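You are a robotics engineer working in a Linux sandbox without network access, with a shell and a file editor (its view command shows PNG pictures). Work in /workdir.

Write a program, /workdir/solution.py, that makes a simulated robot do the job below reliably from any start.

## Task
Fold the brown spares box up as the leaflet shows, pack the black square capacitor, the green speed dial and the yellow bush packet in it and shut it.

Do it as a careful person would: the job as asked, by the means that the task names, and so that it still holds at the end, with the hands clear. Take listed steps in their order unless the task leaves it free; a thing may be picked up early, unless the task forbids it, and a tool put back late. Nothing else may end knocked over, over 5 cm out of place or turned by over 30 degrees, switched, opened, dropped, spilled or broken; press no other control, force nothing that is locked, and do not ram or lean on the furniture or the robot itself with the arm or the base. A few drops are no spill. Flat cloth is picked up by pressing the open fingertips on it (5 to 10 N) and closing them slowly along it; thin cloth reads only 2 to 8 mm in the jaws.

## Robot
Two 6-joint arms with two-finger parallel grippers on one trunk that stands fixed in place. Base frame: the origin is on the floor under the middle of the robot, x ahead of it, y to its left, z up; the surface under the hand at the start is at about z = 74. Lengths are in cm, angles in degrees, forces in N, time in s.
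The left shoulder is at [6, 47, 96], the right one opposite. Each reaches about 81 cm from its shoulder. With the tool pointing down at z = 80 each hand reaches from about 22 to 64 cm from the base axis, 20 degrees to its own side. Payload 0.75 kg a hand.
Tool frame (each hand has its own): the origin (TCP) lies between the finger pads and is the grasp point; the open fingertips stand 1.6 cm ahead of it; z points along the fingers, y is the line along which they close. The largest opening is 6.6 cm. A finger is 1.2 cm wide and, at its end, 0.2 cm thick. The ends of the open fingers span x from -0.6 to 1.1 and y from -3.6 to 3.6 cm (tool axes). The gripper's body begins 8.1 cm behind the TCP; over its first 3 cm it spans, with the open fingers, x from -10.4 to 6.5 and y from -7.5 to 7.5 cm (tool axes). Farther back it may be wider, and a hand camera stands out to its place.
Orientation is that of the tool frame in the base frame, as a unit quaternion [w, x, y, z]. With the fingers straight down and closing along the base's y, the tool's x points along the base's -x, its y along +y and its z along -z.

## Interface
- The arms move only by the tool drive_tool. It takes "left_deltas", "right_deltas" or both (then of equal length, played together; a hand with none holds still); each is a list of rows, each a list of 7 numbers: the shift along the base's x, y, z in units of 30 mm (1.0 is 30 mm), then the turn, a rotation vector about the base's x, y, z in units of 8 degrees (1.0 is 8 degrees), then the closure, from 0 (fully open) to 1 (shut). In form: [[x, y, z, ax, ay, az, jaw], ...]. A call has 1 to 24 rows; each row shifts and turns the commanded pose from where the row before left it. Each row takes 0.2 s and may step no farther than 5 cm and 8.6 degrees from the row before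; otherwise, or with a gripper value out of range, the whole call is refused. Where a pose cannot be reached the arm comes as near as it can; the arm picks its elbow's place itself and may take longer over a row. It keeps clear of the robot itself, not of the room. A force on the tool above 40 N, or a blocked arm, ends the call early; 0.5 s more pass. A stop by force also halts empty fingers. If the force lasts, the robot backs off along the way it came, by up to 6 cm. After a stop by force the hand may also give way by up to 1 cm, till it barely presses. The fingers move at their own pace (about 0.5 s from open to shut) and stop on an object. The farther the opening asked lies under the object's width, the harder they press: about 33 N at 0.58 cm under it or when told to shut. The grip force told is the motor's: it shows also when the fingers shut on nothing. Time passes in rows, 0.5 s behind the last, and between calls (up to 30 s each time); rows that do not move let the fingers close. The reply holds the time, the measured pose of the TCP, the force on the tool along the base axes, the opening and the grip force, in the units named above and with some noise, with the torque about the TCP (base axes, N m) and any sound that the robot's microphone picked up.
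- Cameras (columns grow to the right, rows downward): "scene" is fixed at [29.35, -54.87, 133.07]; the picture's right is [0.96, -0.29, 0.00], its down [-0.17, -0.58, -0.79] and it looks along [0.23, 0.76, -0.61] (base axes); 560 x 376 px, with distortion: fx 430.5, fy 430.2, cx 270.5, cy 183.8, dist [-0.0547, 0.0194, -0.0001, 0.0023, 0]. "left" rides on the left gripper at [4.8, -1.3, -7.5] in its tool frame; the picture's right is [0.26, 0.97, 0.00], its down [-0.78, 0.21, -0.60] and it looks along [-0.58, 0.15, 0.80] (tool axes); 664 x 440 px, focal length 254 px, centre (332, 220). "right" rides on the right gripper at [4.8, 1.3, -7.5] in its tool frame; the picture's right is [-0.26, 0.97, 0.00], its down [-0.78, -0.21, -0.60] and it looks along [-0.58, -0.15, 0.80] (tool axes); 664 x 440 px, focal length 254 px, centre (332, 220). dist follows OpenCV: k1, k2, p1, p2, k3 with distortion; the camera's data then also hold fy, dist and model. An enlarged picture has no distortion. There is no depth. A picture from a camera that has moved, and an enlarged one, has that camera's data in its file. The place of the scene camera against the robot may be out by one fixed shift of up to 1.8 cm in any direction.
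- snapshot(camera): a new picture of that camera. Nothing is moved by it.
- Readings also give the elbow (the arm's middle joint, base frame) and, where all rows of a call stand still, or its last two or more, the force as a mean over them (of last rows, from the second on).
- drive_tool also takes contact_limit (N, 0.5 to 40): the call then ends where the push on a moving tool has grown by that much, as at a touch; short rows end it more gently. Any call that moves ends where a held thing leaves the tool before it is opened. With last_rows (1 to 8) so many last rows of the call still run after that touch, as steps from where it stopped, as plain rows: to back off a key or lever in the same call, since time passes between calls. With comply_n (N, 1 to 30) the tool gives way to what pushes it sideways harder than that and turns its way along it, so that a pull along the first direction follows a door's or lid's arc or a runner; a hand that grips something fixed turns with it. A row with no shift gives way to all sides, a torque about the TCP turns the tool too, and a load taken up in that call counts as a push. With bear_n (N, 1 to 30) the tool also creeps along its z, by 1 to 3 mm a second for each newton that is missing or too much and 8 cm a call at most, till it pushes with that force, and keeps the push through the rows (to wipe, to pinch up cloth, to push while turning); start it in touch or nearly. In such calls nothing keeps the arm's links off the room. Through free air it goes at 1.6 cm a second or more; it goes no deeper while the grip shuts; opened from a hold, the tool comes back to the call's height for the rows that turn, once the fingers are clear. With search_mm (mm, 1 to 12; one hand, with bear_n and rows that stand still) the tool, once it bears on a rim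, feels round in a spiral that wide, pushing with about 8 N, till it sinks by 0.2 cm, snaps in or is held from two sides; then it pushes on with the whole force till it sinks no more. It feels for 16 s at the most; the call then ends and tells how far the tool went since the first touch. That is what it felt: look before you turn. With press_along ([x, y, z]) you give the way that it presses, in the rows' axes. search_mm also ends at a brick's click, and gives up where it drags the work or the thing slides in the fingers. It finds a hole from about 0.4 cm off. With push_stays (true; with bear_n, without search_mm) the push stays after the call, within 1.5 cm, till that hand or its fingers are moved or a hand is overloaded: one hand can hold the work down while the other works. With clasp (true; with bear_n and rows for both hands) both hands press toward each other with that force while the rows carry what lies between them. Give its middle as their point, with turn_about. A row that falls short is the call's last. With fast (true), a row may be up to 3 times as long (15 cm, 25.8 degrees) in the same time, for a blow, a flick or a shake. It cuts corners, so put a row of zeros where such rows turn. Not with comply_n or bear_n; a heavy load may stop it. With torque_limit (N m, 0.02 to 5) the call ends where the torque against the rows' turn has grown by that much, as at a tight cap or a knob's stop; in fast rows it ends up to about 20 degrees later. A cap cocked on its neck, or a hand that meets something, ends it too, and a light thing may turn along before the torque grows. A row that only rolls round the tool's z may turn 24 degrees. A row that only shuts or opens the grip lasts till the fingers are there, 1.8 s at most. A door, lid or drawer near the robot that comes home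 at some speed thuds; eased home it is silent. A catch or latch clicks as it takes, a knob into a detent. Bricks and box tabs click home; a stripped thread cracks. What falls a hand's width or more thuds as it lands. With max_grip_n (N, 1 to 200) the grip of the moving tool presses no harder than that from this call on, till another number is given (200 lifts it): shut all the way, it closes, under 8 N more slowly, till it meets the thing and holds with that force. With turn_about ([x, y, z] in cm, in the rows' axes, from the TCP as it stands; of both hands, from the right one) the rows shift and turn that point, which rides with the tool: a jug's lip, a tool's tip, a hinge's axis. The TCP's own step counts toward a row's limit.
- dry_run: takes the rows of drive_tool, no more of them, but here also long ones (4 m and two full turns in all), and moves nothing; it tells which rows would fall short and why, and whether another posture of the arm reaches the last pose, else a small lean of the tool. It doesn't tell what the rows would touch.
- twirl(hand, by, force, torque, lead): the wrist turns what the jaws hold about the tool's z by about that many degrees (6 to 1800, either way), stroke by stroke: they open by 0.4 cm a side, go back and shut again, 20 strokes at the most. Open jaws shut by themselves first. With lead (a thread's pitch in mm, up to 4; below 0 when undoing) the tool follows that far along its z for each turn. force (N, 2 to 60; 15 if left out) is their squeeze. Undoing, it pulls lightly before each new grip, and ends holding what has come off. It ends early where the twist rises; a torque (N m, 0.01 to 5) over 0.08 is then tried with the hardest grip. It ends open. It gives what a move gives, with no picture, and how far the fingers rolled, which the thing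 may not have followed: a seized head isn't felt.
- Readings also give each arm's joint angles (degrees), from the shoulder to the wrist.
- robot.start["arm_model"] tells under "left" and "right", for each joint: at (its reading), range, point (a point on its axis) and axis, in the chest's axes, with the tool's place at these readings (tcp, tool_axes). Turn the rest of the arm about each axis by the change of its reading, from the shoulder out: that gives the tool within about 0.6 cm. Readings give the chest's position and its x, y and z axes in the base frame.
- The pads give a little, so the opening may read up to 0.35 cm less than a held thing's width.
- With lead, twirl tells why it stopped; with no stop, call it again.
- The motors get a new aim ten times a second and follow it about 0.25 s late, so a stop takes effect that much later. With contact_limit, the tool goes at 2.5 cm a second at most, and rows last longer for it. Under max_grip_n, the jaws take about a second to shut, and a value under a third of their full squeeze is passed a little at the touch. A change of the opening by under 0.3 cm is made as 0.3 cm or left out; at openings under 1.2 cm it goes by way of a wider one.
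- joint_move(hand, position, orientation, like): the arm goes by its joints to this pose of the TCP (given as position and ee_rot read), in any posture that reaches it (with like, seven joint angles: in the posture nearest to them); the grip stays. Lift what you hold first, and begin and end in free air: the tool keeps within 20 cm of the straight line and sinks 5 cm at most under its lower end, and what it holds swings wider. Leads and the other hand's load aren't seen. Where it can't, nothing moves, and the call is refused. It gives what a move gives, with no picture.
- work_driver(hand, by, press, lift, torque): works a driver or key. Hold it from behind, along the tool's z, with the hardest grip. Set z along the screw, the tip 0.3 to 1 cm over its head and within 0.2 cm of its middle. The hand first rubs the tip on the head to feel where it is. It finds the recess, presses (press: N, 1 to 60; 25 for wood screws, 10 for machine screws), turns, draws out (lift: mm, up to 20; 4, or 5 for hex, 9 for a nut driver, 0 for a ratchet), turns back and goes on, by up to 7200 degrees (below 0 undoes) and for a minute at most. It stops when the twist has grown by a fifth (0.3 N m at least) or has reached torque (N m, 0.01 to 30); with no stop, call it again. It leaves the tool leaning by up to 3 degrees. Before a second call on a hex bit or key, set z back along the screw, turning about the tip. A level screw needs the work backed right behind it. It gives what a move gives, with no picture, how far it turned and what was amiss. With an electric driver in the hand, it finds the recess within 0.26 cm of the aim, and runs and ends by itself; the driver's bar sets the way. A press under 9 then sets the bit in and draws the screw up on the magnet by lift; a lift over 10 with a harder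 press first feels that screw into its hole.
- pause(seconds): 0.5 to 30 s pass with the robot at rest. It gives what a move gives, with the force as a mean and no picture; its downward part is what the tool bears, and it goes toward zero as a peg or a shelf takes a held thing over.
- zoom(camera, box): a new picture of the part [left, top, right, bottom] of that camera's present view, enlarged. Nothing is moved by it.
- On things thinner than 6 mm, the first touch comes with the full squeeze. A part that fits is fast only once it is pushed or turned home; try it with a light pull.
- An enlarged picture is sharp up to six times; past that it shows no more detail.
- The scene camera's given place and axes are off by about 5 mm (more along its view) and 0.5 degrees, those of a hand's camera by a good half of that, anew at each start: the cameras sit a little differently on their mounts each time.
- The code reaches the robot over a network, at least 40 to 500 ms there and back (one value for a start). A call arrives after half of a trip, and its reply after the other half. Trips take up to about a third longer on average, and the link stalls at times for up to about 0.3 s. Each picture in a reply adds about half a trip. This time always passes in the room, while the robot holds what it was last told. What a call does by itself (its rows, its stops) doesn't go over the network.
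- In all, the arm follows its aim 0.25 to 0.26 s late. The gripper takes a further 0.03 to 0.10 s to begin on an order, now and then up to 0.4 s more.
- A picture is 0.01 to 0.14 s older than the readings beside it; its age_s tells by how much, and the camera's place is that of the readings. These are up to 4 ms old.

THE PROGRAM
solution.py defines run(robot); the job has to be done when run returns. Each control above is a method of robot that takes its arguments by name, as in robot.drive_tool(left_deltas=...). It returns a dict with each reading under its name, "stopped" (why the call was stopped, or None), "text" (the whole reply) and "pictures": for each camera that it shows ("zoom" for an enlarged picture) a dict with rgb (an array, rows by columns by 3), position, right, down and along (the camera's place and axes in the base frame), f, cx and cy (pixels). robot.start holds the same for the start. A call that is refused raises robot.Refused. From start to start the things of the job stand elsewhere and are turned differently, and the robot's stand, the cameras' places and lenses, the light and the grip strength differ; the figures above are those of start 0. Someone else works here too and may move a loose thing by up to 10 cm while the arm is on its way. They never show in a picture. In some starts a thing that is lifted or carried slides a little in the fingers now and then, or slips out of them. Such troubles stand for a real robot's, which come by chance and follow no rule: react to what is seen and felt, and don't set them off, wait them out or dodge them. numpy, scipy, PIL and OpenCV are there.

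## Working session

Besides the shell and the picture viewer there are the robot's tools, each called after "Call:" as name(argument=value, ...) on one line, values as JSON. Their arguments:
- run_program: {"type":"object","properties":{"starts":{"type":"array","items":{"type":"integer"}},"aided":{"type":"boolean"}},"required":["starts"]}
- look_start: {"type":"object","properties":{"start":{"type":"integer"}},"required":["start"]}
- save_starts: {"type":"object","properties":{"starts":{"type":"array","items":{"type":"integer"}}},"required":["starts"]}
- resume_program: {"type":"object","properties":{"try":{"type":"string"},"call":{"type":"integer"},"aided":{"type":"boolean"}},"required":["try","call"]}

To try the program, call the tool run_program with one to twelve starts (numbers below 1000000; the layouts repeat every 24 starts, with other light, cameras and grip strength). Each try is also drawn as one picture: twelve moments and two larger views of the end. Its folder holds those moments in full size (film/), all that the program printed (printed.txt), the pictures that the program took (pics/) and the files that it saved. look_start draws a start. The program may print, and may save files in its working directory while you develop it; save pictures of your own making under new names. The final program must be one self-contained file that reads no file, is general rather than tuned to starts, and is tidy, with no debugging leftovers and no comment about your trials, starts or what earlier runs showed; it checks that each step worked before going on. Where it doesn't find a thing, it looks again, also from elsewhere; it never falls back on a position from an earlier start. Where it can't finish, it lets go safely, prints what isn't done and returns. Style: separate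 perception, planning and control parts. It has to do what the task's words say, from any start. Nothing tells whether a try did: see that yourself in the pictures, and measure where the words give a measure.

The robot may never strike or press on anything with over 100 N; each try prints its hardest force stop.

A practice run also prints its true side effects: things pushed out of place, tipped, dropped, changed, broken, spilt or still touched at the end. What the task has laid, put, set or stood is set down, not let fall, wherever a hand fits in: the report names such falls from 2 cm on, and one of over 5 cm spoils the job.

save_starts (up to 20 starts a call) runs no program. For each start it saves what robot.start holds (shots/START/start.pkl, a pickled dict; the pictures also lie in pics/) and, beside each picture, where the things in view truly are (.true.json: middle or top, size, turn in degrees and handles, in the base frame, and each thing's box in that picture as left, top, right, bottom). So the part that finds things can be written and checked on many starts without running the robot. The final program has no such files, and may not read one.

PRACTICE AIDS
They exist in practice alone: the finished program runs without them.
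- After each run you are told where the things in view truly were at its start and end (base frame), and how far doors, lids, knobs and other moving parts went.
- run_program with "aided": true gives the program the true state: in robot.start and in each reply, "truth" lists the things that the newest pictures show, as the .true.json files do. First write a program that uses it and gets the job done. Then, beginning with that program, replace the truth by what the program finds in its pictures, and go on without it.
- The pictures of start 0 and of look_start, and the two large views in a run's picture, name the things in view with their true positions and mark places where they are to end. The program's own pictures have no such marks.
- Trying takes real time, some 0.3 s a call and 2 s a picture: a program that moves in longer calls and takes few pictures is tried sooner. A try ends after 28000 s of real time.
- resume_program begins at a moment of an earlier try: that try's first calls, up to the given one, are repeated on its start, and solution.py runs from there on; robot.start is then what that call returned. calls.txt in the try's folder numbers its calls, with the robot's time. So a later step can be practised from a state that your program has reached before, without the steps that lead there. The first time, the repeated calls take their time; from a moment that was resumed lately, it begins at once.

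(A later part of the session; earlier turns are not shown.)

```bash
cd /workdir/dev; cat geom.py ctl.py
```

```text
from dataclasses import dataclass, replace
import numpy as np
from scipy.spatial.transform import Rotation


class Trouble(Exception):
    """A step could not be carried out."""


# ---------------------------------------------------------------- geometry

X, Y, UP = np.eye(3)
ZERO = np.zeros(3)
TABLE_Z = 74.0


def vec(*values):
    return np.array(values, float)


def unit(v):
    return np.asarray(v, float) / np.linalg.norm(v)


def rotation(rotvec):
    return Rotation.from_rotvec(rotvec).as_matrix()


def rotvec(matrix):
    return Rotation.from_matrix(matrix).as_rotvec()


def turn(axis, degrees):
    return rotation(unit(axis) * np.radians(degrees))


def _about_z(a):
    c, s = np.cos(a), np.sin(a)
    return np.array([[c, -s, 0], [s, c, 0], [0, 0, 1]])


def _about_y(a):
    c, s = np.cos(a), np.sin(a)
    return np.array([[c, 0, s], [0, 1, 0], [-s, 0, c]])


def frame(z, y):
    """The axes whose z is given and whose y is as near as can be to the given one."""
    z = unit(z)
    y = unit(np.asarray(y, float) - z * (z @ y))
    return np.column_stack([np.cross(y, z), y, z])


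def sind(degrees):
    return np.sin(np.radians(degrees))


def cosd(degrees):
    return np.cos(np.radians(degrees))


def wrap(degrees):
    return (degrees + 180) % 360 - 180


# ---------------------------------------------------------------- the box
# Box frame: origin on the table under the middle of the base, y toward the lid, z up.

CARD = 0.3
HALF = 8.15
WALL = 5.3
EAR_Y = 7.82
WING_X = 7.7
FLAP_Y = 28.76


def _strip(x0, y0, x1, y1):
    return [(-x0, y0), (x0, y0), (x1, y1), (-x1, y1)]


def _panels():
    """name: (parent, a point of its crease, the crease's axis, outline when flat)"""
    inner = [(7.84, -14.14), (7.5, -18.95), (6.2, -18.95), (6.1, -19.25), (3.0, -19.25), (2.9, -18.95)]
    panels = {
        'base': (None, (0, 0), X, _strip(HALF, -HALF, HALF, HALF)),
        'front': ('base', (0, -HALF), -X, _strip(8.28, -HALF, 8.28, -13.47)),
        'top': ('front', (0, -13.47), -X, _strip(7.84, -13.47, 7.84, -14.14)),
        'inner': ('top', (0, -14.14), -X, inner + [(-x, y) for x, y in inner[::-1]]),
        'back': ('base', (0, HALF), X, _strip(HALF, HALF, HALF, 13.46)),
        'lid': ('back', (0, 13.46), X, _strip(WING_X, 13.46, WING_X, FLAP_Y)),
        'flap': ('lid', (0, FLAP_Y), X, _strip(7.2, FLAP_Y, 6.05, 33.25)),
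    }
    ear = [(8.44, EAR_Y), (13.21, EAR_Y), (13.21, 11.6), (12.2, 13.7), (8.44, 13.7)]
    wing = [(7.7, 14.2), (8.45, 14.3), (9.35, 14.8), (10.3, 15.85), (11.05, 17.15), (12.1, 18.95),
            (12.15, 26.4), (7.7, 27.95)]
    for end, s in (('near', -1), ('far', 1)):
        side = [(s * HALF, -EAR_Y), (s * 13.4, -EAR_Y), (s * 13.4, EAR_Y), (s * HALF, EAR_Y)]
        panels[end + ' side'] = ('base', (s * HALF, 0), -s * Y, side)
        panels[end + ' front ear'] = (end + ' side', (0, -EAR_Y), -X, [(s * x, -y) for x, y in ear])
        panels[end + ' back ear'] = (end + ' side', (0, EAR_Y), X, [(s * x, y) for x, y in ear])
        panels[end + ' wing'] = ('lid', (s * WING_X, 0), -s * Y, [(s * x, y) for x, y in wing])
    return panels


PANELS = _panels()
CREASES = list(PANELS)[1:]
SIDES = ('far side', 'near side')
WALLS = ('front', 'top', 'inner')


def panel_poses(angles):
    """For each panel the turn and shift that take it from the flat blank to where these creases put it."""
    poses = {}
    for name, (parent, point, axis, _) in PANELS.items():
        if parent is None:
            poses[name] = (np.eye(3), ZERO)
            continue
        pivot = vec(*point, CARD / 2)
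        own = turn(axis, angles.get(name, 0.0))
        R, t = poses[parent]
        poses[name] = (R @ own, R @ (pivot - own @ pivot) + t)
    return poses


class Box:
    """Where the box lies and how far each crease is folded."""

    def __init__(self, x, y, yaw, angles=None):
        self.origin, self.yaw, self.axes = vec(x, y, TABLE_Z), yaw, turn(UP, yaw)
        self.angles = dict.fromkeys(CREASES, 0.0) | (angles or {})

    def at(self, x, y, z=0.0):
        return self.origin + self.axes @ vec(x, y, z)

    def local(self, point):
        return self.axes.T @ (point - self.origin)

    def folded(self, angles):
        return Box(*self.origin[:2], self.yaw, self.angles | angles)

    def shifted(self, shift):
        return Box(*(self.origin + shift)[:2], self.yaw, self.angles)

    def covers(self, point, margin=0.0):
        """Whether the point is over the base, and by this margin within its walls."""
        return np.abs(self.local(point)[:2]).max() < HALF - margin

    def rims(self, without=()):
        """Points along the edges of all that stands up from the table."""
        points = [vec(0, 0, -50)[None]]
        for name, (R, t) in panel_poses(self.angles).items():
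            corners = np.array([R @ vec(x, y, CARD / 2) + t for x, y in PANELS[name][3]])
            if name not in without and corners[:, 2].max() > 1.0:
                points += [np.linspace(a, b, int(np.linalg.norm(b - a)) + 2)
                           for a, b in zip(corners, np.roll(corners, -1, 0))]
        return np.vstack(points) @ self.axes.T + self.origin


@dataclass
class Item:
    """A thing to pack: a block to grip, perhaps on a round foot; the squeeze that it bears; and where it was seen."""
    name: str
    colour: str
    size: tuple
    foot: float
    squeeze: float
    place: np.ndarray = None
    yaw: float = 0.0

    def parts(self):
        """The corners of its convex parts."""
        length, width, height = self.size
        parts = [[(x * length / 2, y * width / 2, z) for z in (height, 0) for x, y in ((1, 1), (-1, 1), (-1, -1), (1, -1))]]
        if self.foot:
            parts.append([(self.foot * cosd(a), self.foot * sind(a), z) for z in (0.4, 0) for a in range(0, 360, 24)])
        return [np.array(part) @ _about_z(np.radians(self.yaw)).T + self.place for part in parts]


ITEMS = (Item('black square capacitor', 'black', (4.7, 2.9, 1.9), 0.0, 14),
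         Item('green speed dial', 'green', (3.7, 0.9, 1.9), 2.0, 14),
         Item('yellow bush packet', 'yellow', (5.0, 3.2, 1.8), 0.0, 7))


# ---------------------------------------------------------------- the arms

SHOULDER = {'left': vec(6, 47, 96), 'right': vec(6, -47, 96)}
JOINT_SIGN = {'left': vec(-1, 1, 1, -1, 1, -1), 'right': np.ones(6)}
JOINT_LOW = vec(-175, -104, 2, -175, -105, -175)
JOINT_HIGH = vec(175, 70, 178, 175, 126, 175)
UPPER_ARM, FOREARM, HAND = vec(6, 0, 30), 30.0, 20.0
OTHER = {'left': 'right', 'right': 'left'}
CAMERA = {'left': vec(4.8, -1.3, -7.5), 'right': vec(4.8, 1.3, -7.5)}
OPEN = 6.6


@dataclass
class Step:
    """Where the working fingertip is to go; what is left out stays as it is."""
    point: np.ndarray = None
    axes: np.ndarray = None
    width: float = None
    push: np.ndarray = None
    rows: int = 1


def fingertip(finger, width):
    """The tip of one pad (finger 1 or -1), or the point between the two (0), in the tool frame."""
    return vec(0.25, finger * width / 2, 1.6)


def gripper_balls(side, width):
    """The gripper, but for its fingertips, as balls (x, y, z, radius) in the tool frame."""
    balls = [(0.1, s * (width / 2 + 0.7 * r), z, r) for s in (1, -1) for z, r in ((-4, 1.2), (-7, 1.8))]
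    balls += [(-0.3, y, -9.8, 2.2) for y in (-5.5, -2.75, 0, 2.75, 5.5)]
    balls += [(0, 0, z, 3.5) for z in (-13, -16.5, -20)]
    balls += [(-8, 0, -11.7, 2.9), (-4.5, 0, -12.5, 2.3), (4.8, CAMERA[side][1], -8.3, 2.0)]
    return np.array(balls)


def finger_balls(width):
    return np.array([(0.25 + a * x, s * (width / 2 + r), z, r) for s in (1, -1) for a in (1, -1)
                     for x, z, r in ((0.4, 1.1, 0.3), (0.9, -0.6, 0.5), (1.3, -2.4, 0.8), (1.6, -4.0, 1.1))])


def chain(side, joints):
    """Tool position and axes, and the axis and a point of each joint."""
    q = np.radians(joints) * JOINT_SIGN[side]
    shoulder = SHOULDER[side]
    R1 = _about_z(q[0])
    R2 = R1 @ _about_y(q[1])
    R3 = R2 @ _about_y(q[2])
    R4 = R3 @ _about_z(q[3])
    R5 = R4 @ _about_y(q[4])
    R6 = R5 @ _about_z(q[5])
    elbow = shoulder + R2 @ UPPER_ARM
    wrist = elbow + R3[:, 2] * FOREARM
    axes = np.array([UP, R1[:, 1], R1[:, 1], R3[:, 2], R4[:, 1], R5[:, 2]]) * JOINT_SIGN[side][:, None]
    return wrist + R6[:, 2] * HAND, R6, axes, np.array([shoulder, shoulder, elbow, wrist, wrist, wrist])


def forward(side, joints):
    return chain(side, joints)[:2]


def jacobian(side, joints, point=ZERO):
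    p, R, axes, pivots = chain(side, joints)
    return np.vstack([np.cross(axes, p + R @ point - pivots).T, axes.T])


def inverse(side, p, R):
    """Joint angles for a tool pose, elbow up; None where it is out of reach."""
    w = p - R[:, 2] * HAND - SHOULDER[side]
    upper, offset = np.linalg.norm(UPPER_ARM), np.arctan2(UPPER_ARM[0], UPPER_ARM[2])
    c = (w @ w - upper ** 2 - FOREARM ** 2) / (2 * upper * FOREARM)
    if abs(c) > 1:
        return None
    bend, waist = np.arccos(c), np.arctan2(w[1], w[0])
    lift = np.arctan2(np.hypot(w[0], w[1]), w[2]) - np.arctan2(FOREARM * np.sin(bend), upper + FOREARM * c)
    M = (_about_z(waist) @ _about_y(lift + bend)).T @ R
    q = [waist, lift - offset, bend + offset, np.arctan2(M[1, 2], M[0, 2]), np.arccos(np.clip(M[2, 2], -1, 1)),
         np.arctan2(M[2, 1], -M[2, 0])]
    return np.degrees(q) * JOINT_SIGN[side]
import re
from dataclasses import dataclass, replace
from geom import *

# ---------------------------------------------------------------- control

JOINT_PLAY = vec(0.15, 0.6, 0.4, 0.12, 0.2, 0.12)      # degrees by which friction holds each joint back
JOINT_STIFFNESS = vec(70, 265, 280, 25, 100, 20)       # N m per radian


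class Arm:
    """One soft arm. Its command leads the pose aimed at by the joints' play and by the push that is wanted."""

    def __init__(self, side, reply):
        self.side = side
        self.finger = 0
        self.error = np.zeros(6)       # by how many degrees each joint is truly beyond its reading
        self.read(reply)
        self.width = min(OPEN, self.opening)
        self.restart()

    def read(self, reply):
        side = self.side
        w, x, y, z = reply[side + '_ee_rot']
        position, axes = vec(*reply[side + '_position']), Rotation.from_quat([x, y, z, w]).as_matrix()
        self.force = vec(*reply[side + '_wrist_force'])
        self.opening = reply[side + '_width']
        q = np.delete(vec(*reply[side + '_joint angles']), 2)
        weights = vec(1, 1, 1, 5, 5, 5)
        for _ in range(2):
            p, R = forward(side, q)
            J = jacobian(side, q) * weights[:, None]
            rest = np.r_[position - p, rotvec(axes @ R.T)] * weights
            q = q + np.degrees(np.linalg.solve(J.T @ J + 0.5 * np.eye(6), J.T @ rest))
        self.joints = q + self.error

    def correct(self, change):
        """Takes in that the joints are this much farther from their readings."""
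        self.error, self.joints = self.error + change, self.joints + change
        self.aim, self.command = self.aim + change, self.command + change

    @property
    def axes(self):
        return forward(self.side, self.joints)[1]

    @property
    def offset(self):
        return fingertip(self.finger, self.width)

    @property
    def tip(self):
        p, R = forward(self.side, self.joints)
        return p + R @ self.offset

    @property
    def target(self):
        p, R = forward(self.side, self.aim)
        return p + R @ self.offset

    def restart(self):
        """After a stop the robot's command is the measured pose."""
        self.aim, self.command = self.joints.copy(), self.joints.copy()
        self.lead, self.travel, self.push = np.zeros(6), np.zeros(6), ZERO

    def resync(self):
        """In free air the command is the measured pose plus the play of each joint's last way."""
        lead = np.clip(self.command - self.joints, -JOINT_PLAY, JOINT_PLAY)
        self.lead = np.where(np.abs(self.travel) > 0.6, np.sign(self.travel) * JOINT_PLAY, lead)
        self.aim, self.command, self.push = self.joints.copy(), self.joints + self.lead, ZERO

    def row(self, shift=ZERO, spin=ZERO):
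        return [*map(float, shift / 3), *map(float, spin / 8), float(np.clip(1 - self.width / OPEN, 0, 1))]

    def rows_to_joints(self, q):
        change = q - self.aim
        self.lead = np.clip(self.lead + 25 * change, -JOINT_PLAY, JOINT_PLAY)
        self.travel = np.where(self.travel * change > 0, self.travel + change, change)
        torque = jacobian(self.side, q, self.offset)[:3].T @ self.push / 100
        p0, R0 = forward(self.side, self.command - self.error)
        self.aim, self.command = q, q + self.lead + np.degrees(torque / JOINT_STIFFNESS)
        p1, R1 = forward(self.side, self.command - self.error)
        shift, spin = p1 - p0, np.degrees(rotvec(R1 @ R0.T))
        count = int(max(1, np.ceil(np.linalg.norm(shift) / 4.9), np.ceil(np.linalg.norm(spin) / 8.5)))
        return [self.row(shift / count, spin / count)] * count

    def rows_along(self, steps, pace=1.0):
        """Rows that take the working tip through these steps in straight lines, at most pace cm a row."""
        rows, before = [], dict(vars(self))
        self.travel = np.zeros(6)
        for step in steps:
            p0, R0, width0, push0 = self.target, forward(self.side, self.aim)[1], self.width, self.push
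            p1 = p0 if step.point is None else step.point
            spin = ZERO if step.axes is None else rotvec(step.axes @ R0.T)
            width1 = width0 if step.width is None else step.width
            push1 = push0 if step.push is None else step.push
            count = int(max(step.rows, np.ceil(np.linalg.norm(p1 - p0) / pace), np.ceil(np.linalg.norm(spin) / 0.12)))
            for share in np.arange(1, count + 1) / count:
                self.width, self.push = width0 + (width1 - width0) * share, push0 + (push1 - push0) * share
                axes = rotation(spin * share) @ R0
                q = inverse(self.side, p0 + (p1 - p0) * share - axes @ self.offset, axes)
                if q is None or np.abs(q - self.aim).max() > 60:
                    vars(self).update(before)
                    raise Trouble(f'the {self.side} hand cannot reach {np.round(p1, 1)}')
                rows += self.rows_to_joints(q)
        return rows

    def rows_relaxing(self, leaving):
        """Rows that take the strain off a tip in contact, but for that along the way by which it will leave."""
        lag, axes = self.tip - self.target, forward(self.side, self.aim)[1]
        q = inverse(self.side, self.tip - leaving * (lag @ leaving) - axes @ self.offset, axes)
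        self.aim, self.push = self.aim if q is None else q, ZERO
        return self.rows_to_joints(self.aim) + [self.row()]

    def rows_swinging(self, goal, count):
        """Rows that go by the joints, so that no wrist joint runs into its stop."""
        start = self.aim
        self.travel, self.push = np.zeros(6), ZERO
        return [row for share in np.arange(1, count + 1) / count for row in self.rows_to_joints(start + (goal - start) * share)]

    def swing_length(self, goal):
        poses = [forward(self.side, q) for q in np.linspace(self.aim, goal, 9)]
        return int(8 * max(max(np.linalg.norm(b[0] - a[0]) / 4.0, np.linalg.norm(rotvec(b[1] @ a[1].T)) / 0.135)
                           for a, b in zip(poses, poses[1:]))) + 2


class Hands:
    """Drives the two arms."""

    def __init__(self, robot):
        self.robot = robot
        self.reply = robot.start
        self.clicks = 0
        self.arms = {side: Arm(side, robot.start) for side in SHOULDER}

    def note(self, reply):
        self.reply = reply
        self.clicks += sum(line.count('click') for line in reply['text'].splitlines() if 'heard' in line)
        for arm in self.arms.values():
            arm.read(reply)

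    def wait(self, seconds):
        if seconds:
            self.note(self.robot.pause(seconds=seconds))

    def play(self, rows, **options):
        """Plays the rows of one or both arms."""
        count = max(map(len, rows.values()))
        rows = {arm: own + [arm.row()] * (count - len(own)) for arm, own in rows.items()}
        for first in range(0, count, 24):
            deltas = {arm.side + '_deltas': own[first:first + 24] for arm, own in rows.items()}
            try:
                self.note(self.robot.drive_tool(**deltas, **options))
                stopped = self.reply['stopped']
                if any(float(cm) > 1.5 or float(degrees) > 8 for cm, degrees in
                       re.findall(r'short by ([\d.]+) cm and ([\d.]+) degrees', self.reply['text'])):
                    stopped = 'an arm fell short of its goal'
            except self.robot.Refused as refusal:
                stopped = str(refusal)
            if stopped:
                for arm in rows:
                    arm.restart()
                if 'held thing' in stopped:
                    return
                raise Trouble(stopped)

    def move(self, arm, *steps, pace=2.5, **options):
        self.play({arm: arm.rows_along(steps, pace)}, **options)

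    def follow(self, paths, pace):
        """Takes each arm through its steps one by one, and makes up for the height by which friction leaves the tip off."""
        bias = dict.fromkeys(paths, 0.0)
        for steps in zip(*paths.values()):
            self.play({arm: arm.rows_along([replace(step, point=step.point + UP * bias[arm])], pace) for arm, step in zip(paths, steps)})
            for arm, step in zip(paths, steps):
                bias[arm] = np.clip(bias[arm] + 0.8 * (step.point[2] - arm.tip[2]), -1.5, 1.5)

    def settle(self, points, tolerance=0.35):
        """In free air: goes on toward each arm's point till the readings say that it is there."""
        for _ in range(3):
            self.play({arm: arm.rows_along([Step(point, push=ZERO)], 2.5) for arm, point in points.items()})
            for arm in points:
                arm.resync()
            points = {arm: point for arm, point in points.items() if np.linalg.norm(arm.tip - point) > tolerance}
            if not points:
                break

    def swing(self, goals):
        """In free air: takes the arms by their joints to these angles, in step with each other."""
        count = max(arm.swing_length(q) for arm, q in goals.items())
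        self.play({arm: arm.rows_swinging(q, count) for arm, q in goals.items()})
        for arm in goals:
            arm.resync()

    def bear(self, steps, newtons, along=-UP, **options):
        """Goes through each arm's steps while the robot itself keeps the tools pressing."""
        self.play({arm: arm.rows_along(own) for arm, own in steps.items()},
                  bear_n=float(newtons), press_along=list(map(float, along)), **options)

    def land(self, arms, newtons=3):
        """Lets the fingertips sink from just above a surface till they rest there."""
        sinking = arms
        for count in range(5):
            before = {arm: arm.tip[2] for arm in sinking}
            self.bear({arm: [Step(rows=5)] for arm in sinking}, newtons)
            sinking = [arm for arm in sinking if before[arm] - arm.tip[2] > 0.1]
            if not sinking:
                break
        for arm in arms:
            arm.aim, arm.command = arm.joints.copy(), arm.joints + arm.lead

    def load(self, arms, newtons):
        """Builds up a downward push by stages, since how much of it arrives depends on the posture."""
        for _ in range(3):
            steps = {arm: Step(push=arm.push - UP * 0.4 * (newtons - arm.force[2]), rows=2) for arm in arms if arm.force[2] < newtons - 4}
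            if steps:
                self.play({arm: arm.rows_along([step]) for arm, step in steps.items()})

    def press(self, arm, newtons, brace=ZERO):
        """Presses down with a tip that has landed, and keeps pressing."""
        self.load([arm], newtons)
        self.bear({arm: [Step(push=arm.push + brace, rows=6)]}, newtons, push_stays=True)

    def back_off(self, shifts):
        """Leaves contacts in which the robot has shifted the command, and finds the command again."""
        before = {arm: arm.joints for arm in shifts}
        self.play({arm: arm.rows_relaxing(unit(shift)) + arm.rows_along([Step(arm.target + shift)], 1.5)
                   for arm, shift in shifts.items()})
        for arm in shifts:
            arm.travel, arm.command = arm.joints - before[arm], arm.joints + arm.lead
            arm.resync()
```

```bash
cd /workdir/dev; cat plan.py
```

```text
from itertools import product
from scipy.spatial.distance import cdist
from geom import *

# ---------------------------------------------------------------- planning

PLATFORM_X, PLATFORM_Z = 19.5, 85.0      # the robot's own body, with the room that it wants
CLEAR_Z = TABLE_Z + 9                    # fingertips travel at least this high
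WORK_Y = (-24, 50)                       # the stretch of the table that is free
LEAST_EASE = 0.2
SKEWS = (12, -12, 24, -24)
HALF_SHUT = 58                           # the lid's angle when its flap is bent in


def lean(tilt, heading, roll=0.0):
    """Tool axes with the fingers tilted from the vertical toward a heading."""
    out = vec(cosd(heading), sind(heading), 0)
    return frame(out * sind(tilt) - UP * cosd(tilt), np.cross(UP, out)) @ turn(UP, roll)


def pad_axes(inward, tilt, skew, finger, twist=0.0):
    """Tool axes with that finger's pad facing inward, and upward by tilt.

    The tool leans sideways by skew; twist brings the lower corner of the fingertip to the fore."""
    across = np.cross(UP, inward)
    normal = inward * cosd(tilt) + UP * sind(tilt) + across * np.sign(skew) * np.tan(np.radians(twist))
    down = inward * sind(tilt) - UP * cosd(tilt)
    return frame(down * cosd(skew) + across * sind(skew), -finger * normal)


def bearing_of(side, point):
    reach = point - SHOULDER[side]
    return np.degrees(np.arctan2(reach[1], reach[0]))


def signs(name):
    """On which side of the box (far: 1) and at which end (back: 1) a panel is."""
    return (1 if 'far' in name else -1), (-1 if 'front' in name else 1)


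def placed(balls, position, axes):
    return np.c_[balls[:, :3] @ axes.T + position, balls[:, 3]]


def arm_balls(side, q, width):
    position, axes, _, pivots = chain(side, q)
    forearm = np.c_[np.linspace(pivots[3], pivots[2], 7)[1:], np.full(6, 3.2)]
    return np.vstack([placed(gripper_balls(side, width), position, axes), forearm])


def gap(balls, others):
    return (cdist(balls[:, :3], others[:, :3]) - balls[:, 3:] - others[:, 3]).min()


def gap_to_points(balls, points):
    return (cdist(balls[:, :3], points).min(1) - balls[:, 3]).min()


def gap_to_platform(balls):
    return (np.linalg.norm(np.maximum(balls[:, [0, 2]] - (PLATFORM_X, PLATFORM_Z), 0), axis=1) - balls[:, 3]).min()


def height_of(balls):
    """How high the balls stay over the table, and over whatever may stand beside the stretch that the box needs."""
    beside = np.maximum(WORK_Y[0] - balls[:, 1], balls[:, 1] - WORK_Y[1])
    height, clutter = balls[:, 2] - TABLE_Z, np.where(balls[:, 1] > 0, 8.5, 5.0)
    return (np.minimum(height, np.hypot(np.minimum(beside, 0), np.maximum(height - clutter, 0))) - balls[:, 3]).min()


class Stance:
    """One way to take a fingertip through some steps, and how much room the arm has on it.

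    It begins at a ready point above the first step. ease is the scarcest margin, as a share of what is wanted."""

    def __init__(self, side, finger, steps, rims, ready=None):
        self.side, self.finger, self.steps, self.axes = side, finger, steps, steps[0].axes
        first = steps[0].point
        self.ready = replace(steps[0], point=vec(*first[:2], max(CLEAR_Z, first[2] + 3.5)) if ready is None else ready)
        self.ease, margins, balls, postures = -np.inf, [], [], []
        for step in [self.ready] + steps[:-1:max(1, len(steps) // 4)] + steps[-1:]:
            position = step.point - step.axes @ fingertip(finger, step.width)
            q = inverse(side, position, step.axes)
            if q is None or postures and np.abs(q - postures[-1]).max() > 120:
                return
            stretch = np.linalg.norm(position - step.axes[:, 2] * HAND - SHOULDER[side])
            margins += [(60.3 - stretch) / 2.5, (JOINT_HIGH[1] - q[1]) / 8, (JOINT_HIGH[4] - q[4]) / 10,
                        (175 - np.abs(q[[2, 3, 5]]).max()) / 15, (q[4] - 5) / 12]
            postures.append(q)
            balls.append(arm_balls(side, q, step.width))
        self.start, self.balls = postures[0], np.vstack(balls)
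        self.ease = min(*margins, gap_to_platform(self.balls) + 0.5, height_of(self.balls) / 2.5, gap_to_points(self.balls, rims) / 2)

    def follow_box(self, old, new):
        """Carries the steps along with a box that has shifted."""
        spin = new.axes @ old.axes.T
        self.steps = [replace(step, point=new.at(*old.local(step.point)), axes=spin @ step.axes) for step in self.steps]


def best(stances):
    """The stance with most room; earlier ones win where there is plenty."""
    stance = max(stances, key=lambda s: min(s.ease, 1.2))
    if stance.ease < LEAST_EASE:
        raise Trouble('no arm can get at it there')
    return stance


def rate_pairs(firsts, seconds):
    usable = [[s for s in stances if s.ease > 0] for stances in (firsts, seconds)]
    top = (0.0, None, None)
    for a, b in product(*usable):
        if min(a.ease, b.ease, 1.3) > top[0]:
            top = max(top, (min(a.ease, b.ease, (gap(a.balls, b.balls) - 1.5) / 3, 1.3), a, b), key=lambda pair: pair[0])
    return top


def best_pair(firsts, seconds):
    """The two stances, one for each arm, that leave most room."""
    ease, first, second = rate_pairs(firsts, seconds)
    if ease < LEAST_EASE:
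        raise Trouble('the arms cannot get at it there')
    return first, second


def resting(side):
    s = 1 if side == 'left' else -1
    point = vec(33, s * 30, 99)
    return Stance(side, 0, [Step(point, lean(10, -s * 30), OPEN)], ZERO[None], ready=point)


HOME = {side: resting(side).start for side in SHOULDER}


def plan_route(now, goals, widths, rims):
    """Joint angles through which the arms swing to their goals, clear of each other and of all on the table."""
    def room(state):
        balls = {side: np.vstack([arm_balls(side, q, widths[side]), placed(finger_balls(widths[side]), *forward(side, q))])
                 for side, q in state.items()}
        moving = np.vstack([balls[side] for side in goals])
        return min(gap(*balls.values()) - 4, height_of(moving) - 6, gap_to_points(moving, rims) - 2, gap_to_platform(moving) - 0.5)

    def raised(state):
        poses = {side: forward(side, state[side]) for side in goals}
        higher = {side: inverse(side, p + UP * np.clip(98 - p[2], 0, 10), R) for side, (p, R) in poses.items()}
        return state | {side: q for side, q in higher.items() if q is not None and np.abs(q - state[side]).max() < 60}

    mix = lambda left, right: {'left': left['left'], 'right': right['right']}
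    end, home = now | goals, now | {side: HOME[side] for side in goals}
    wanted, rated = min(0, room(now), room(end)) - 0.3, []
    for a, b in ((now, end), (raised(now), raised(end))):
        for between in ([], [mix(b, a)], [mix(a, b)], [mix(home, a), mix(home, b)], [mix(a, home), mix(b, home)],
                        [home, mix(home, b)], [home, mix(b, home)]):
            states = [now, a, *between, b, end]
            legs = [(p, q) for p, q in zip(states, states[1:]) if any(np.abs(p[s] - q[s]).max() > 0.05 for s in goals)]
            least = min((room({s: p[s] + (q[s] - p[s]) * share for s in p}) for p, q in legs
                         for share in np.linspace(0.05, 1, 14)), default=0.0)
            rated.append((least, [{side: q[side] for side in goals} for _, q in legs]))
            if least >= wanted:
                return rated[-1][1]
    least, route = max(rated, key=lambda pair: pair[0])
    if least < wanted - 2.5:
        raise Trouble('there is no clear way for the arms')
    return route


def viewing(side, target, tilt, heading, distance, across, rims):
    """A stance in which the camera has the target in the part of its picture that the fingers leave clear."""
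    sight = lean(tilt, heading)[:, 2]
    axes = frame(sight, across) @ turn(Y, 13) @ turn(UP, 15 if side == 'left' else -15)
    point = target - sight * distance + axes @ (fingertip(0, OPEN) - CAMERA[side])
    return Stance(side, 0, [Step(point, axes, OPEN)], rims, ready=point)


def plan_look(box, focus, distance):
    """Two views of the box, one from each side."""
    target, rims = box.at(*focus, 2), box.rims()
    views = {'left': product((25, 33, 42), (-90, -70, -50, -30)), 'right': product((28, 36, 44), (55, 35, 75, 15))}
    return best_pair(*[[viewing(side, target, *view, distance, box.axes @ Y, rims) for view in own] for side, own in views.items()])


def plan_peek(box, target, holder):
    """A slanting view of a spot for the free hand, while the other holds on."""
    side, s = OTHER[holder.side], 1 if holder.side == 'left' else -1
    views = [viewing(side, target, tilt, box.yaw + s * heading, 33, box.axes @ Y, box.rims())
             for heading, tilt in product((45, 60, 30, 75), (40, 33, 48))]
    return best_pair(views, [holder])[0]


def plan_calibration(box):
    """Pairs of views of the flat blank with the wrists turned in many ways."""
    rims, pairs = box.rims(), []
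    for tilt, aside, roll, distance in ((12, 0, 60, 24), (40, 25, 120, 30), (42, -30, 20, 26), (20, -20, -60, 30), (38, 20, -120, 24)):
        options = []
        for side, y, s in (('left', 17, 1), ('right', -7, -1)):
            target = box.at(0, y)
            headings = [bearing_of(side, target) + s * (aside + more) for more in (0, -25, 25)]
            options.append([viewing(side, target, tilt + more, heading, distance, lean(0, heading, s * roll)[:, 1], rims)
                            for more, heading in product((0, 8, 16, 24), headings)])
        ease, *pair = rate_pairs(*options)
        if ease > 0.3:
            pairs.append(pair)
    return pairs


def pressing_stances(side, points, rims, tilts=(15, 23, 30, 37, 45)):
    """Ways to press with the shut fingers on these points."""
    heading = bearing_of(side, points[0])
    return [Stance(side, 0, [Step(p, lean(tilt, heading + aside, roll), 0.0) for p in points], rims)
            for tilt, aside, roll in product(tilts, (0, -20, 20, -40, 40), (0, -45, 45, -90, 90, -140, 140))]


def holders(side, box, spots, rims=None):
    rims = box.rims() if rims is None else rims
    return [stance for spot in spots for stance in pressing_stances(side, [box.at(*spot, CARD)], rims)]


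def plan_drag(box, goal):
    """Both hands press on the blank and slide it."""
    rims = np.vstack([box.rims(), goal.rims()])
    front = (-11.5, -5) if box.angles['inner'] < 5 else (-2, -5) if box.angles['front'] < 20 else (2, -1)
    spots = {'right': product((0, 4, -3), front), 'left': product((0, 4), (19, 15, 23))}
    options = [[stance for spot in own for stance in
                pressing_stances(side, [box.at(*spot, CARD), goal.at(*spot, CARD)], rims, (15, 23, 30, 37))]
               for side, own in spots.items()]
    return best_pair(*options)


@dataclass
class Fold:
    """A panel that is lifted off the table and folded over. Places are in the box frame."""
    name: str
    inward: np.ndarray
    width: float
    pry_at: tuple
    crease_at: tuple
    hold_at: tuple
    worker: str
    tilts: tuple

    def point(self, box, at, angle):
        """Where the pad's tip is when it holds the panel at this angle."""
        hinge, inward = box.at(*at, CARD / 2), box.axes @ self.inward
        out = -inward * cosd(angle) + UP * sind(angle)
        if angle <= 90:
            return hinge + out * self.width - UP * min(1.3, self.width * sind(angle)) - inward * 0.15
        return hinge + out * (self.width - 1.3) + (-inward * sind(angle) - UP * cosd(angle)) * 0.25


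FOLDS = {fold.name: fold for fold in (
    Fold('far side', -X, 5.25, (HALF, -2), (HALF, 5), ((-5, -5), (-5, -2), (-3, -3)), 'left', (12,)),
    Fold('near side', X, 5.25, (-HALF, -2), (-HALF, 5), ((5, -5), (5, -2), (5, 0), (3, -3)), 'left', (10,)),
    Fold('inner', Y, 5.15, (0, -13.8), (0, -13.8), ((0, 4), (0, 2)), 'right', (20,)),
    Fold('far wing', -X, 4.42, (WING_X, 20.5), (WING_X, 24), ((-5.5, 16.5), (-5.5, 19)), 'left', (12,)),
    Fold('near wing', X, 4.42, (-WING_X, 20.5), (-WING_X, 23), ((2, 16.5), (4, 18), (4, 20.5)), 'left', (10, 20)),
    Fold('flap', -Y, 4.49, (-1, FLAP_Y), (1, FLAP_Y), ((-3, 16.5), (0, 16.5)), 'left', (25,)),
)}


def plan_fold(box, fold, limit):
    inward = box.axes @ fold.inward
    path = [fold.point(box, fold.pry_at, 0) - inward * 1.2, fold.point(box, fold.pry_at, 70),
            fold.point(box, fold.crease_at, 30) - inward * 1.5, fold.point(box, fold.crease_at, limit)]
    rims = box.rims([name for name in PANELS if fold.name in (name, PANELS[name][0])])
    workers = [Stance(fold.worker, finger, [Step(p, pad_axes(inward, tilt, skew, finger, 15), OPEN) for p in path], rims)
               for tilt, skew, finger in product(fold.tilts, SKEWS, (1, -1))]
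    return best_pair(workers, holders(OTHER[fold.worker], box, fold.hold_at))


def ear_point(box, name, angle, lever=4.4):
    """Where a fingertip is when it holds the ear at this angle from outside."""
    s, e = signs(name)
    wall = box.angles[PANELS[name][0]]
    hinge = vec(s * (HALF + 1.6 * cosd(wall)), e * EAR_Y, 1.7)
    flat, inward = Y * e, vec(-s * sind(wall), 0, cosd(wall))
    along, outside = flat * cosd(angle) + inward * sind(angle), flat * sind(angle) - inward * cosd(angle)
    x, y, _ = hinge + along * lever + outside * (0.15 + 0.7 * abs(sind(angle)))
    return box.at(x, y, np.interp(angle, (0, 35, 70, 150), (2.7, 3.0, 2.5, 1.7)))


def plan_ear(box, name):
    s, e = signs(name)
    side = 'left' if e > 0 else 'right'
    rims, inward = box.rims([name]), -s * box.axes @ X
    path = [ear_point(box, name, min(box.angles[name] - 40, 20), 5.5), ear_point(box, name, 90), ear_point(box, name, 130)]
    workers = [Stance(side, finger, [Step(p, pad_axes(inward, 10, skew * s * e, finger), width)
                                     for p, width in zip(path, (OPEN, 3.5, 3.5))], rims)
               for skew, finger in product((20, 28, 12), (1, -1))]
    return best_pair(workers, holders(OTHER[side], box, [(-s * x, -e * y) for x, y in ((2, 3), (2, 11), (4, -3))], rims))


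def plan_nudge(box, name, angle):
    """The shut fingers lean a standing side wall over to this angle."""
    s, _ = signs(name)
    outside = 1 if angle > box.angles[name] else -1
    inward, rims = -s * box.axes @ X, box.rims([name, name.replace('side', 'back ear')])
    spot = lambda a, off: box.at(s * (HALF + WALL * cosd(a) + outside * off), 4.5, 4.2)
    path = [spot(box.angles[name], 2.2), spot(angle, 0.5)]
    workers = [Stance('left', 0, [Step(p, pad_axes(inward, 8, skew * s, finger), 0.0) for p in path], rims)
               for skew, finger in product((20, 28, 12, 36), (1, -1))]
    return best_pair(workers, holders('right', box, [(-s * x, y) for x, y in ((2, -3), (2, 0), (4, 3))]))


def plan_pull(box):
    """The right hand stands the inner wall up, pinches it and draws the front wall up by it."""
    rims, inward, fold = box.rims(WALLS), box.axes @ Y, FOLDS['inner']
    along = lambda a: vec(0, -cosd(a), sind(a))

    def pinch(front, tilt):
        crease = vec(0, -HALF, CARD / 2) + WALL * along(front) + 0.67 * along((front + 90 - tilt) / 2)
        return box.at(*(crease + np.interp(front, (0, 25), (3.0, 2.1)) * along(90 - tilt)))

    workers = []
    for skew, finger in product((0, *SKEWS), (1, -1)):
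        axes = lambda tilt: pad_axes(inward, tilt, skew, finger)
        steps = [Step(fold.point(box, (0, -14.1), box.angles['inner']) - inward * 1.8, axes(15), OPEN)]
        steps += [Step(pinch(front, tilt), axes(tilt), 0.0) for front, tilt in zip(np.linspace(0, 84, 9), np.linspace(15, 2, 9))]
        workers.append(Stance('right', finger, steps, rims))
    return best_pair(workers, holders('left', box, ((0, -2), (0, 0)), rims))


# The leading fingertip's way over the front wall: y from the wall's foot, z, the tool's tilt, the opening.
ROLL = ((-8.5, 7.5, 30, 0), (-5.2, 8.3, 30, 0), (-3.2, 9.0, 30, 0), (-1.2, 9.3, 30, 2), (0.6, 9.0, 30, 4), (1.7, 8.3, 30, 5.5),
        (2.2, 7.6, 28, 5.5), (2.5, 6.9, 26, 5.3), (2.8, 6.0, 23, 5.0), (3.0, 5.0, 19, 4.6), (3.2, 4.0, 14, 4.2),
        (3.2, 3.0, 9, 3.9), (3.0, 2.0, 4, 3.6), (2.7, 1.4, 0, 3.2))
# Where the inner wall is already bent far over, the trailing finger first stands the front wall up.
SECOND_ROLL = ((-2.0, 8.2, 42, 6.6), (1.5, 8.2, 42, 6.6), (4.1, 8.2, 42, 6.6), (3.5, 6.8, 33, 5.2), (3.2, 5.6, 24, 4.5), *ROLL[-5:])


def plan_roll(box):
    """The right hand rolls the inner wall over and clamps it; the left holds the base and then presses on the rim."""
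    rims, inward = box.rims(WALLS), box.axes @ Y
    holding, pressers = holders('left', box, ((0, 2), (0, 4)), rims), []
    for tilt, aside, x, roll in product((66, 62), (0, 15, -15, 30), (4.5, -4.5, 6, -6), (0, 90, -90)):
        axes, point = lean(tilt, box.yaw - 90 + aside, roll), box.at(x, -HALF - 0.8, 6.0)
        pressers.append(Stance('left', 0, [Step(point, axes, 0.0)], rims, ready=point - axes[:, 2] * 6 + UP * 4))
    plans, way = [], ROLL if sum(box.angles[name] for name in WALLS) < 115 else SECOND_ROLL
    for x, skew, finger in product((0, -2, 2, -4, 4), (0, *SKEWS), (1, -1)):
        steps = [Step(box.at(x, y - HALF, z), pad_axes(inward, tilt, skew, -finger), width) for y, z, tilt, width in way]
        worker = Stance('right', finger, steps, rims)
        if worker.ease > 0:
            point = box.at(x, 0.8 - HALF, 1.5)
            clamp = Stance('right', finger, [Step(point, steps[-1].axes, 1.5)], rims, ready=point)
            (a, _, holder), (b, _, presser) = rate_pairs([worker], holding), rate_pairs([clamp], pressers)
            plans.append((min(a, b), worker, holder, presser))
    ease, *plan = max(plans, key=lambda plan: plan[0], default=[0])
    if ease < LEAST_EASE:
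        raise Trouble('the arms cannot get at the front wall there')
    return plan


def plan_carry(box, goal):
    """The right hand takes the finished tray by its front wall."""
    rims = box.rims((*WALLS, 'near front ear', 'far front ear'))
    return best(Stance('right', 0, [Step(b.at(0, -7.8, 2.2), pad_axes(b.axes @ Y, 0, skew, finger), 3.5) for b in (box, goal)], rims)
                for skew, finger in product((0, *SKEWS), (1, -1)))


def plan_item_look(box, target):
    """Two views of a spot on the table, both from the robot's side."""
    rims = box.rims()
    return best_pair(*[[viewing(side, target + Y * s * 5, tilt, -s * heading, distance, Y, rims)
                        for distance, tilt, heading in product((36, 42), (25, 35, 45), (30, 50, 10))]
                       for side, s in (('left', 1), ('right', -1))])


def reaching(side, spot, tilt, heading, roll, width, obstacles, lift=0.0):
    """A stance with upright pads on both sides of a spot on the table."""
    axes = lean(tilt, heading, roll)
    point = spot + axes[:, 2] * vec(0.9, 0.9, 0) + UP * (0.6 * sind(tilt) + lift)
    stance = Stance(side, 0, [Step(point, axes, width)], obstacles, ready=vec(*(point - axes[:, 2] * 9)[:2], CLEAR_Z + 1 + lift))
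    fingers = placed(finger_balls(width), point - axes @ fingertip(0, width), axes)
    stance.ease = min(stance.ease, gap_to_points(fingers, obstacles) / 0.6)
    return stance


def plan_pack(box, item, others):
    """How to take the item, and how to set it down in a free quarter of the box."""
    walls = [box.at(*box.local(point)[:2], z) for point in box.rims() if point[2] > TABLE_Z + 4.5 for z in (1, 2.5, 4, 5.4)]
    obstacles = np.vstack(walls + [part for other in others for part in other.parts()])
    slots = [box.at(x, y, CARD) for x, y in product((3.2, -3.2), (3.3, -2.4))]
    slots = [slot for slot in slots if all(np.linalg.norm(slot - other.place) > 4.4 for other in others)]
    takes = []
    for side, tilt, roll, quarter, off in product(SHOULDER, (0, 12, 22, 32, 40, 47, 54), (0, 180), range(4), (0, 12, -12, 24, -24, 36, -36)):
        length, width = item.size[quarter % 2], item.size[1 - quarter % 2]
        span = min(width * cosd(off) + length * abs(sind(off)), np.hypot(length, width))
        take = reaching(side, item.place, tilt, item.yaw + 90 * quarter + off, roll, min(OPEN, max(span, 2 * item.foot) + 2.6), obstacles)
        if take.ease > 0:
            takes.append((min(take.ease, 0.9) - abs(off) / 60 - 0.5 * (quarter % 2) - tilt / 150, take, tilt, roll, width))
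    for _, take, tilt, roll, width in sorted(takes, key=lambda option: -option[0])[:10]:
        puts = [reaching(take.side, slot, tilt - less, bearing_of(take.side, slot) + aside, roll, width + 1.4, obstacles, 2.2 * sind(less))
                for less, aside, slot in product((0, 10, 20, 30), (0, 25, -25, 50, -50), slots) if less <= tilt]
        put = max(puts, key=lambda stance: min(stance.ease, 0.9), default=None)
        if put and put.ease > LEAST_EASE:
            take.ready, put.ready = replace(take.ready, width=OPEN), replace(put.ready, width=0.0)
            return take, put
    raise Trouble(f'no hand can get at the {item.name}')


def lid_edge(box, angle, radius=20.6):
    """A point on the back wall and lid, swung up together about the back wall's foot."""
    return box.at(0, HALF + radius * cosd(angle), CARD / 2 + radius * sind(angle))


def lid_face(box, angle, radius=5.2):
    """Where a fingertip pushes on the outside of the lid while the back wall stands upright."""
    return box.at(0, HALF - radius * sind(angle), 5.47 + radius * cosd(angle))


def straddling(box, angle, finger):
    """One open finger holds the lid at this angle; the other stands behind the back wall and keeps the box from sliding."""
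    point = lid_face(box, angle)
    tilt = min(48, np.degrees(np.arccos((HALF + 0.1 - box.local(point)[1]) / OPEN)))
    return Step(point, pad_axes(-box.axes @ Y, tilt, 0, -finger), OPEN)


def flap_face(box, lid, flap, radius):
    """Where a fingertip pushes on the outside of the flap."""
    out = lambda angle: box.axes @ vec(0, -sind(angle), cosd(angle))
    return box.at(0, HALF, 5.47) + out(lid) * 15.3 + out(lid + flap) * radius + out(lid + flap - 90) * 0.4


def plan_lid_hold(box):
    """The right fingers lie across the near side wall, out of the lid's way."""
    rims = box.rims()
    return best(Stance('right', 0, [Step(box.at(-6.9, -3.7, 5.5), lean(tilt, box.yaw + heading, roll), 0.0)], rims)
                for tilt, heading, roll in product((55, 60, 50), (45, 30, 55), (180, 0)))


def plan_lid_lift(box):
    """The left hand pinches the flap and draws lid and back wall up by it."""
    inward, rims = box.axes @ Y, box.rims(['flap'])
    tilts = {a: np.interp(a, (0, 60), (box.angles['flap'] - 85, 32)) for a in range(0, 61, 10)}
    along = lambda tilt: UP * cosd(tilt) - inward * sind(tilt)
    grip = lambda a: lid_edge(box, a, 20.6 + min(a, 10) * 0.04) + along(tilts[a]) * 1.5
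    return best(Stance('left', 0, [Step(grip(a), pad_axes(inward, tilt, skew, finger), 4.0) for a, tilt in tilts.items()], rims)
                for skew, finger in product((0, *SKEWS), (1, -1)))


def plan_lid_sweep(box):
    """The left fingers get behind the lid, stand the back wall up, and come to straddle the lid's crease."""
    inward, rims, stances = box.axes @ Y, box.rims(PANELS), []
    under = lambda a: lid_edge(box, a, 20.5) - (inward * cosd(64) + UP * sind(64)) * np.interp(a, (22, 70), (4.5, 3.5)) + inward * 0.6
    lifting = [under(22) + inward * 4, *map(under, range(22, 71, 12)), lid_edge(box, 77, 12), lid_edge(box, 88, 10)]
    for roll, finger in product((180, 0), (1, -1)):
        if box.angles['back'] + box.angles['lid'] < 75:
            steps = [Step(point, lean(48, box.yaw - 90, roll), 0.0) for point in lifting] + [replace(straddling(box, 8, finger), width=0.0)]
            steps += [straddling(box, angle, finger) for angle in (13, 28, 43)]
        else:
            steps = [Step(box.at(0, y, 8.4), pad_axes(-inward, 55, 0, -finger), OPEN) for y in (17, 11, 8, 6.3, 4.8)]
        steps += [straddling(box, angle, finger) for angle in (HALF_SHUT, 90)]
        stances.append(Stance('left', finger, steps, rims, ready=steps[0].point + UP * 9 + inward * 3))
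    return best(stances)


# How the flap is taken in over the front wall: the lid's angle, the flap's angle, and how far from its crease it is pushed.
TUCK = ((63, 118, 3.2), (68, 120, 3.2), (72, 118, 3.0), (76, 114, 2.4), (80, 108, 1.7))


def plan_tuck(box):
    """The right fingers bend the flap in under the half shut lid, and lead it down behind the front wall."""
    rims = box.rims(PANELS)
    ways = [(box.angles['lid'], flap, 3.2) for flap in (25, 50, 72, 92, 112)] + list(TUCK)
    return best(Stance('right', 0, [Step(flap_face(box, *way), lean(tilt, box.yaw + heading, roll), 0.0) for way in ways],
                       rims, ready=box.at(0, -15, 14)) for tilt, heading, roll in product((45, 40, 35), (75, 60, 45), (180, 0)))


def plan_lid_press(box):
    """The right fingers press the tucked lid down."""
    points, rims = (lid_face(box, box.angles['lid'], 13) + UP * 2, box.at(0, -5, 6.5)), box.rims(PANELS)
    return best(Stance('right', 0, [Step(point, lean(tilt, box.yaw + heading, roll), 0.0) for point in points], rims)
                for tilt, heading, roll in product((45, 40, 35), (75, 60, 45), (180, 0)))


def plan_lift(box):
    return plan_lid_lift(box), plan_lid_hold(box)


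def plan_shut(box):
    plan_tuck(box.folded({'lid': HALF_SHUT}))
    return plan_lid_sweep(box), plan_lid_hold(box)
```

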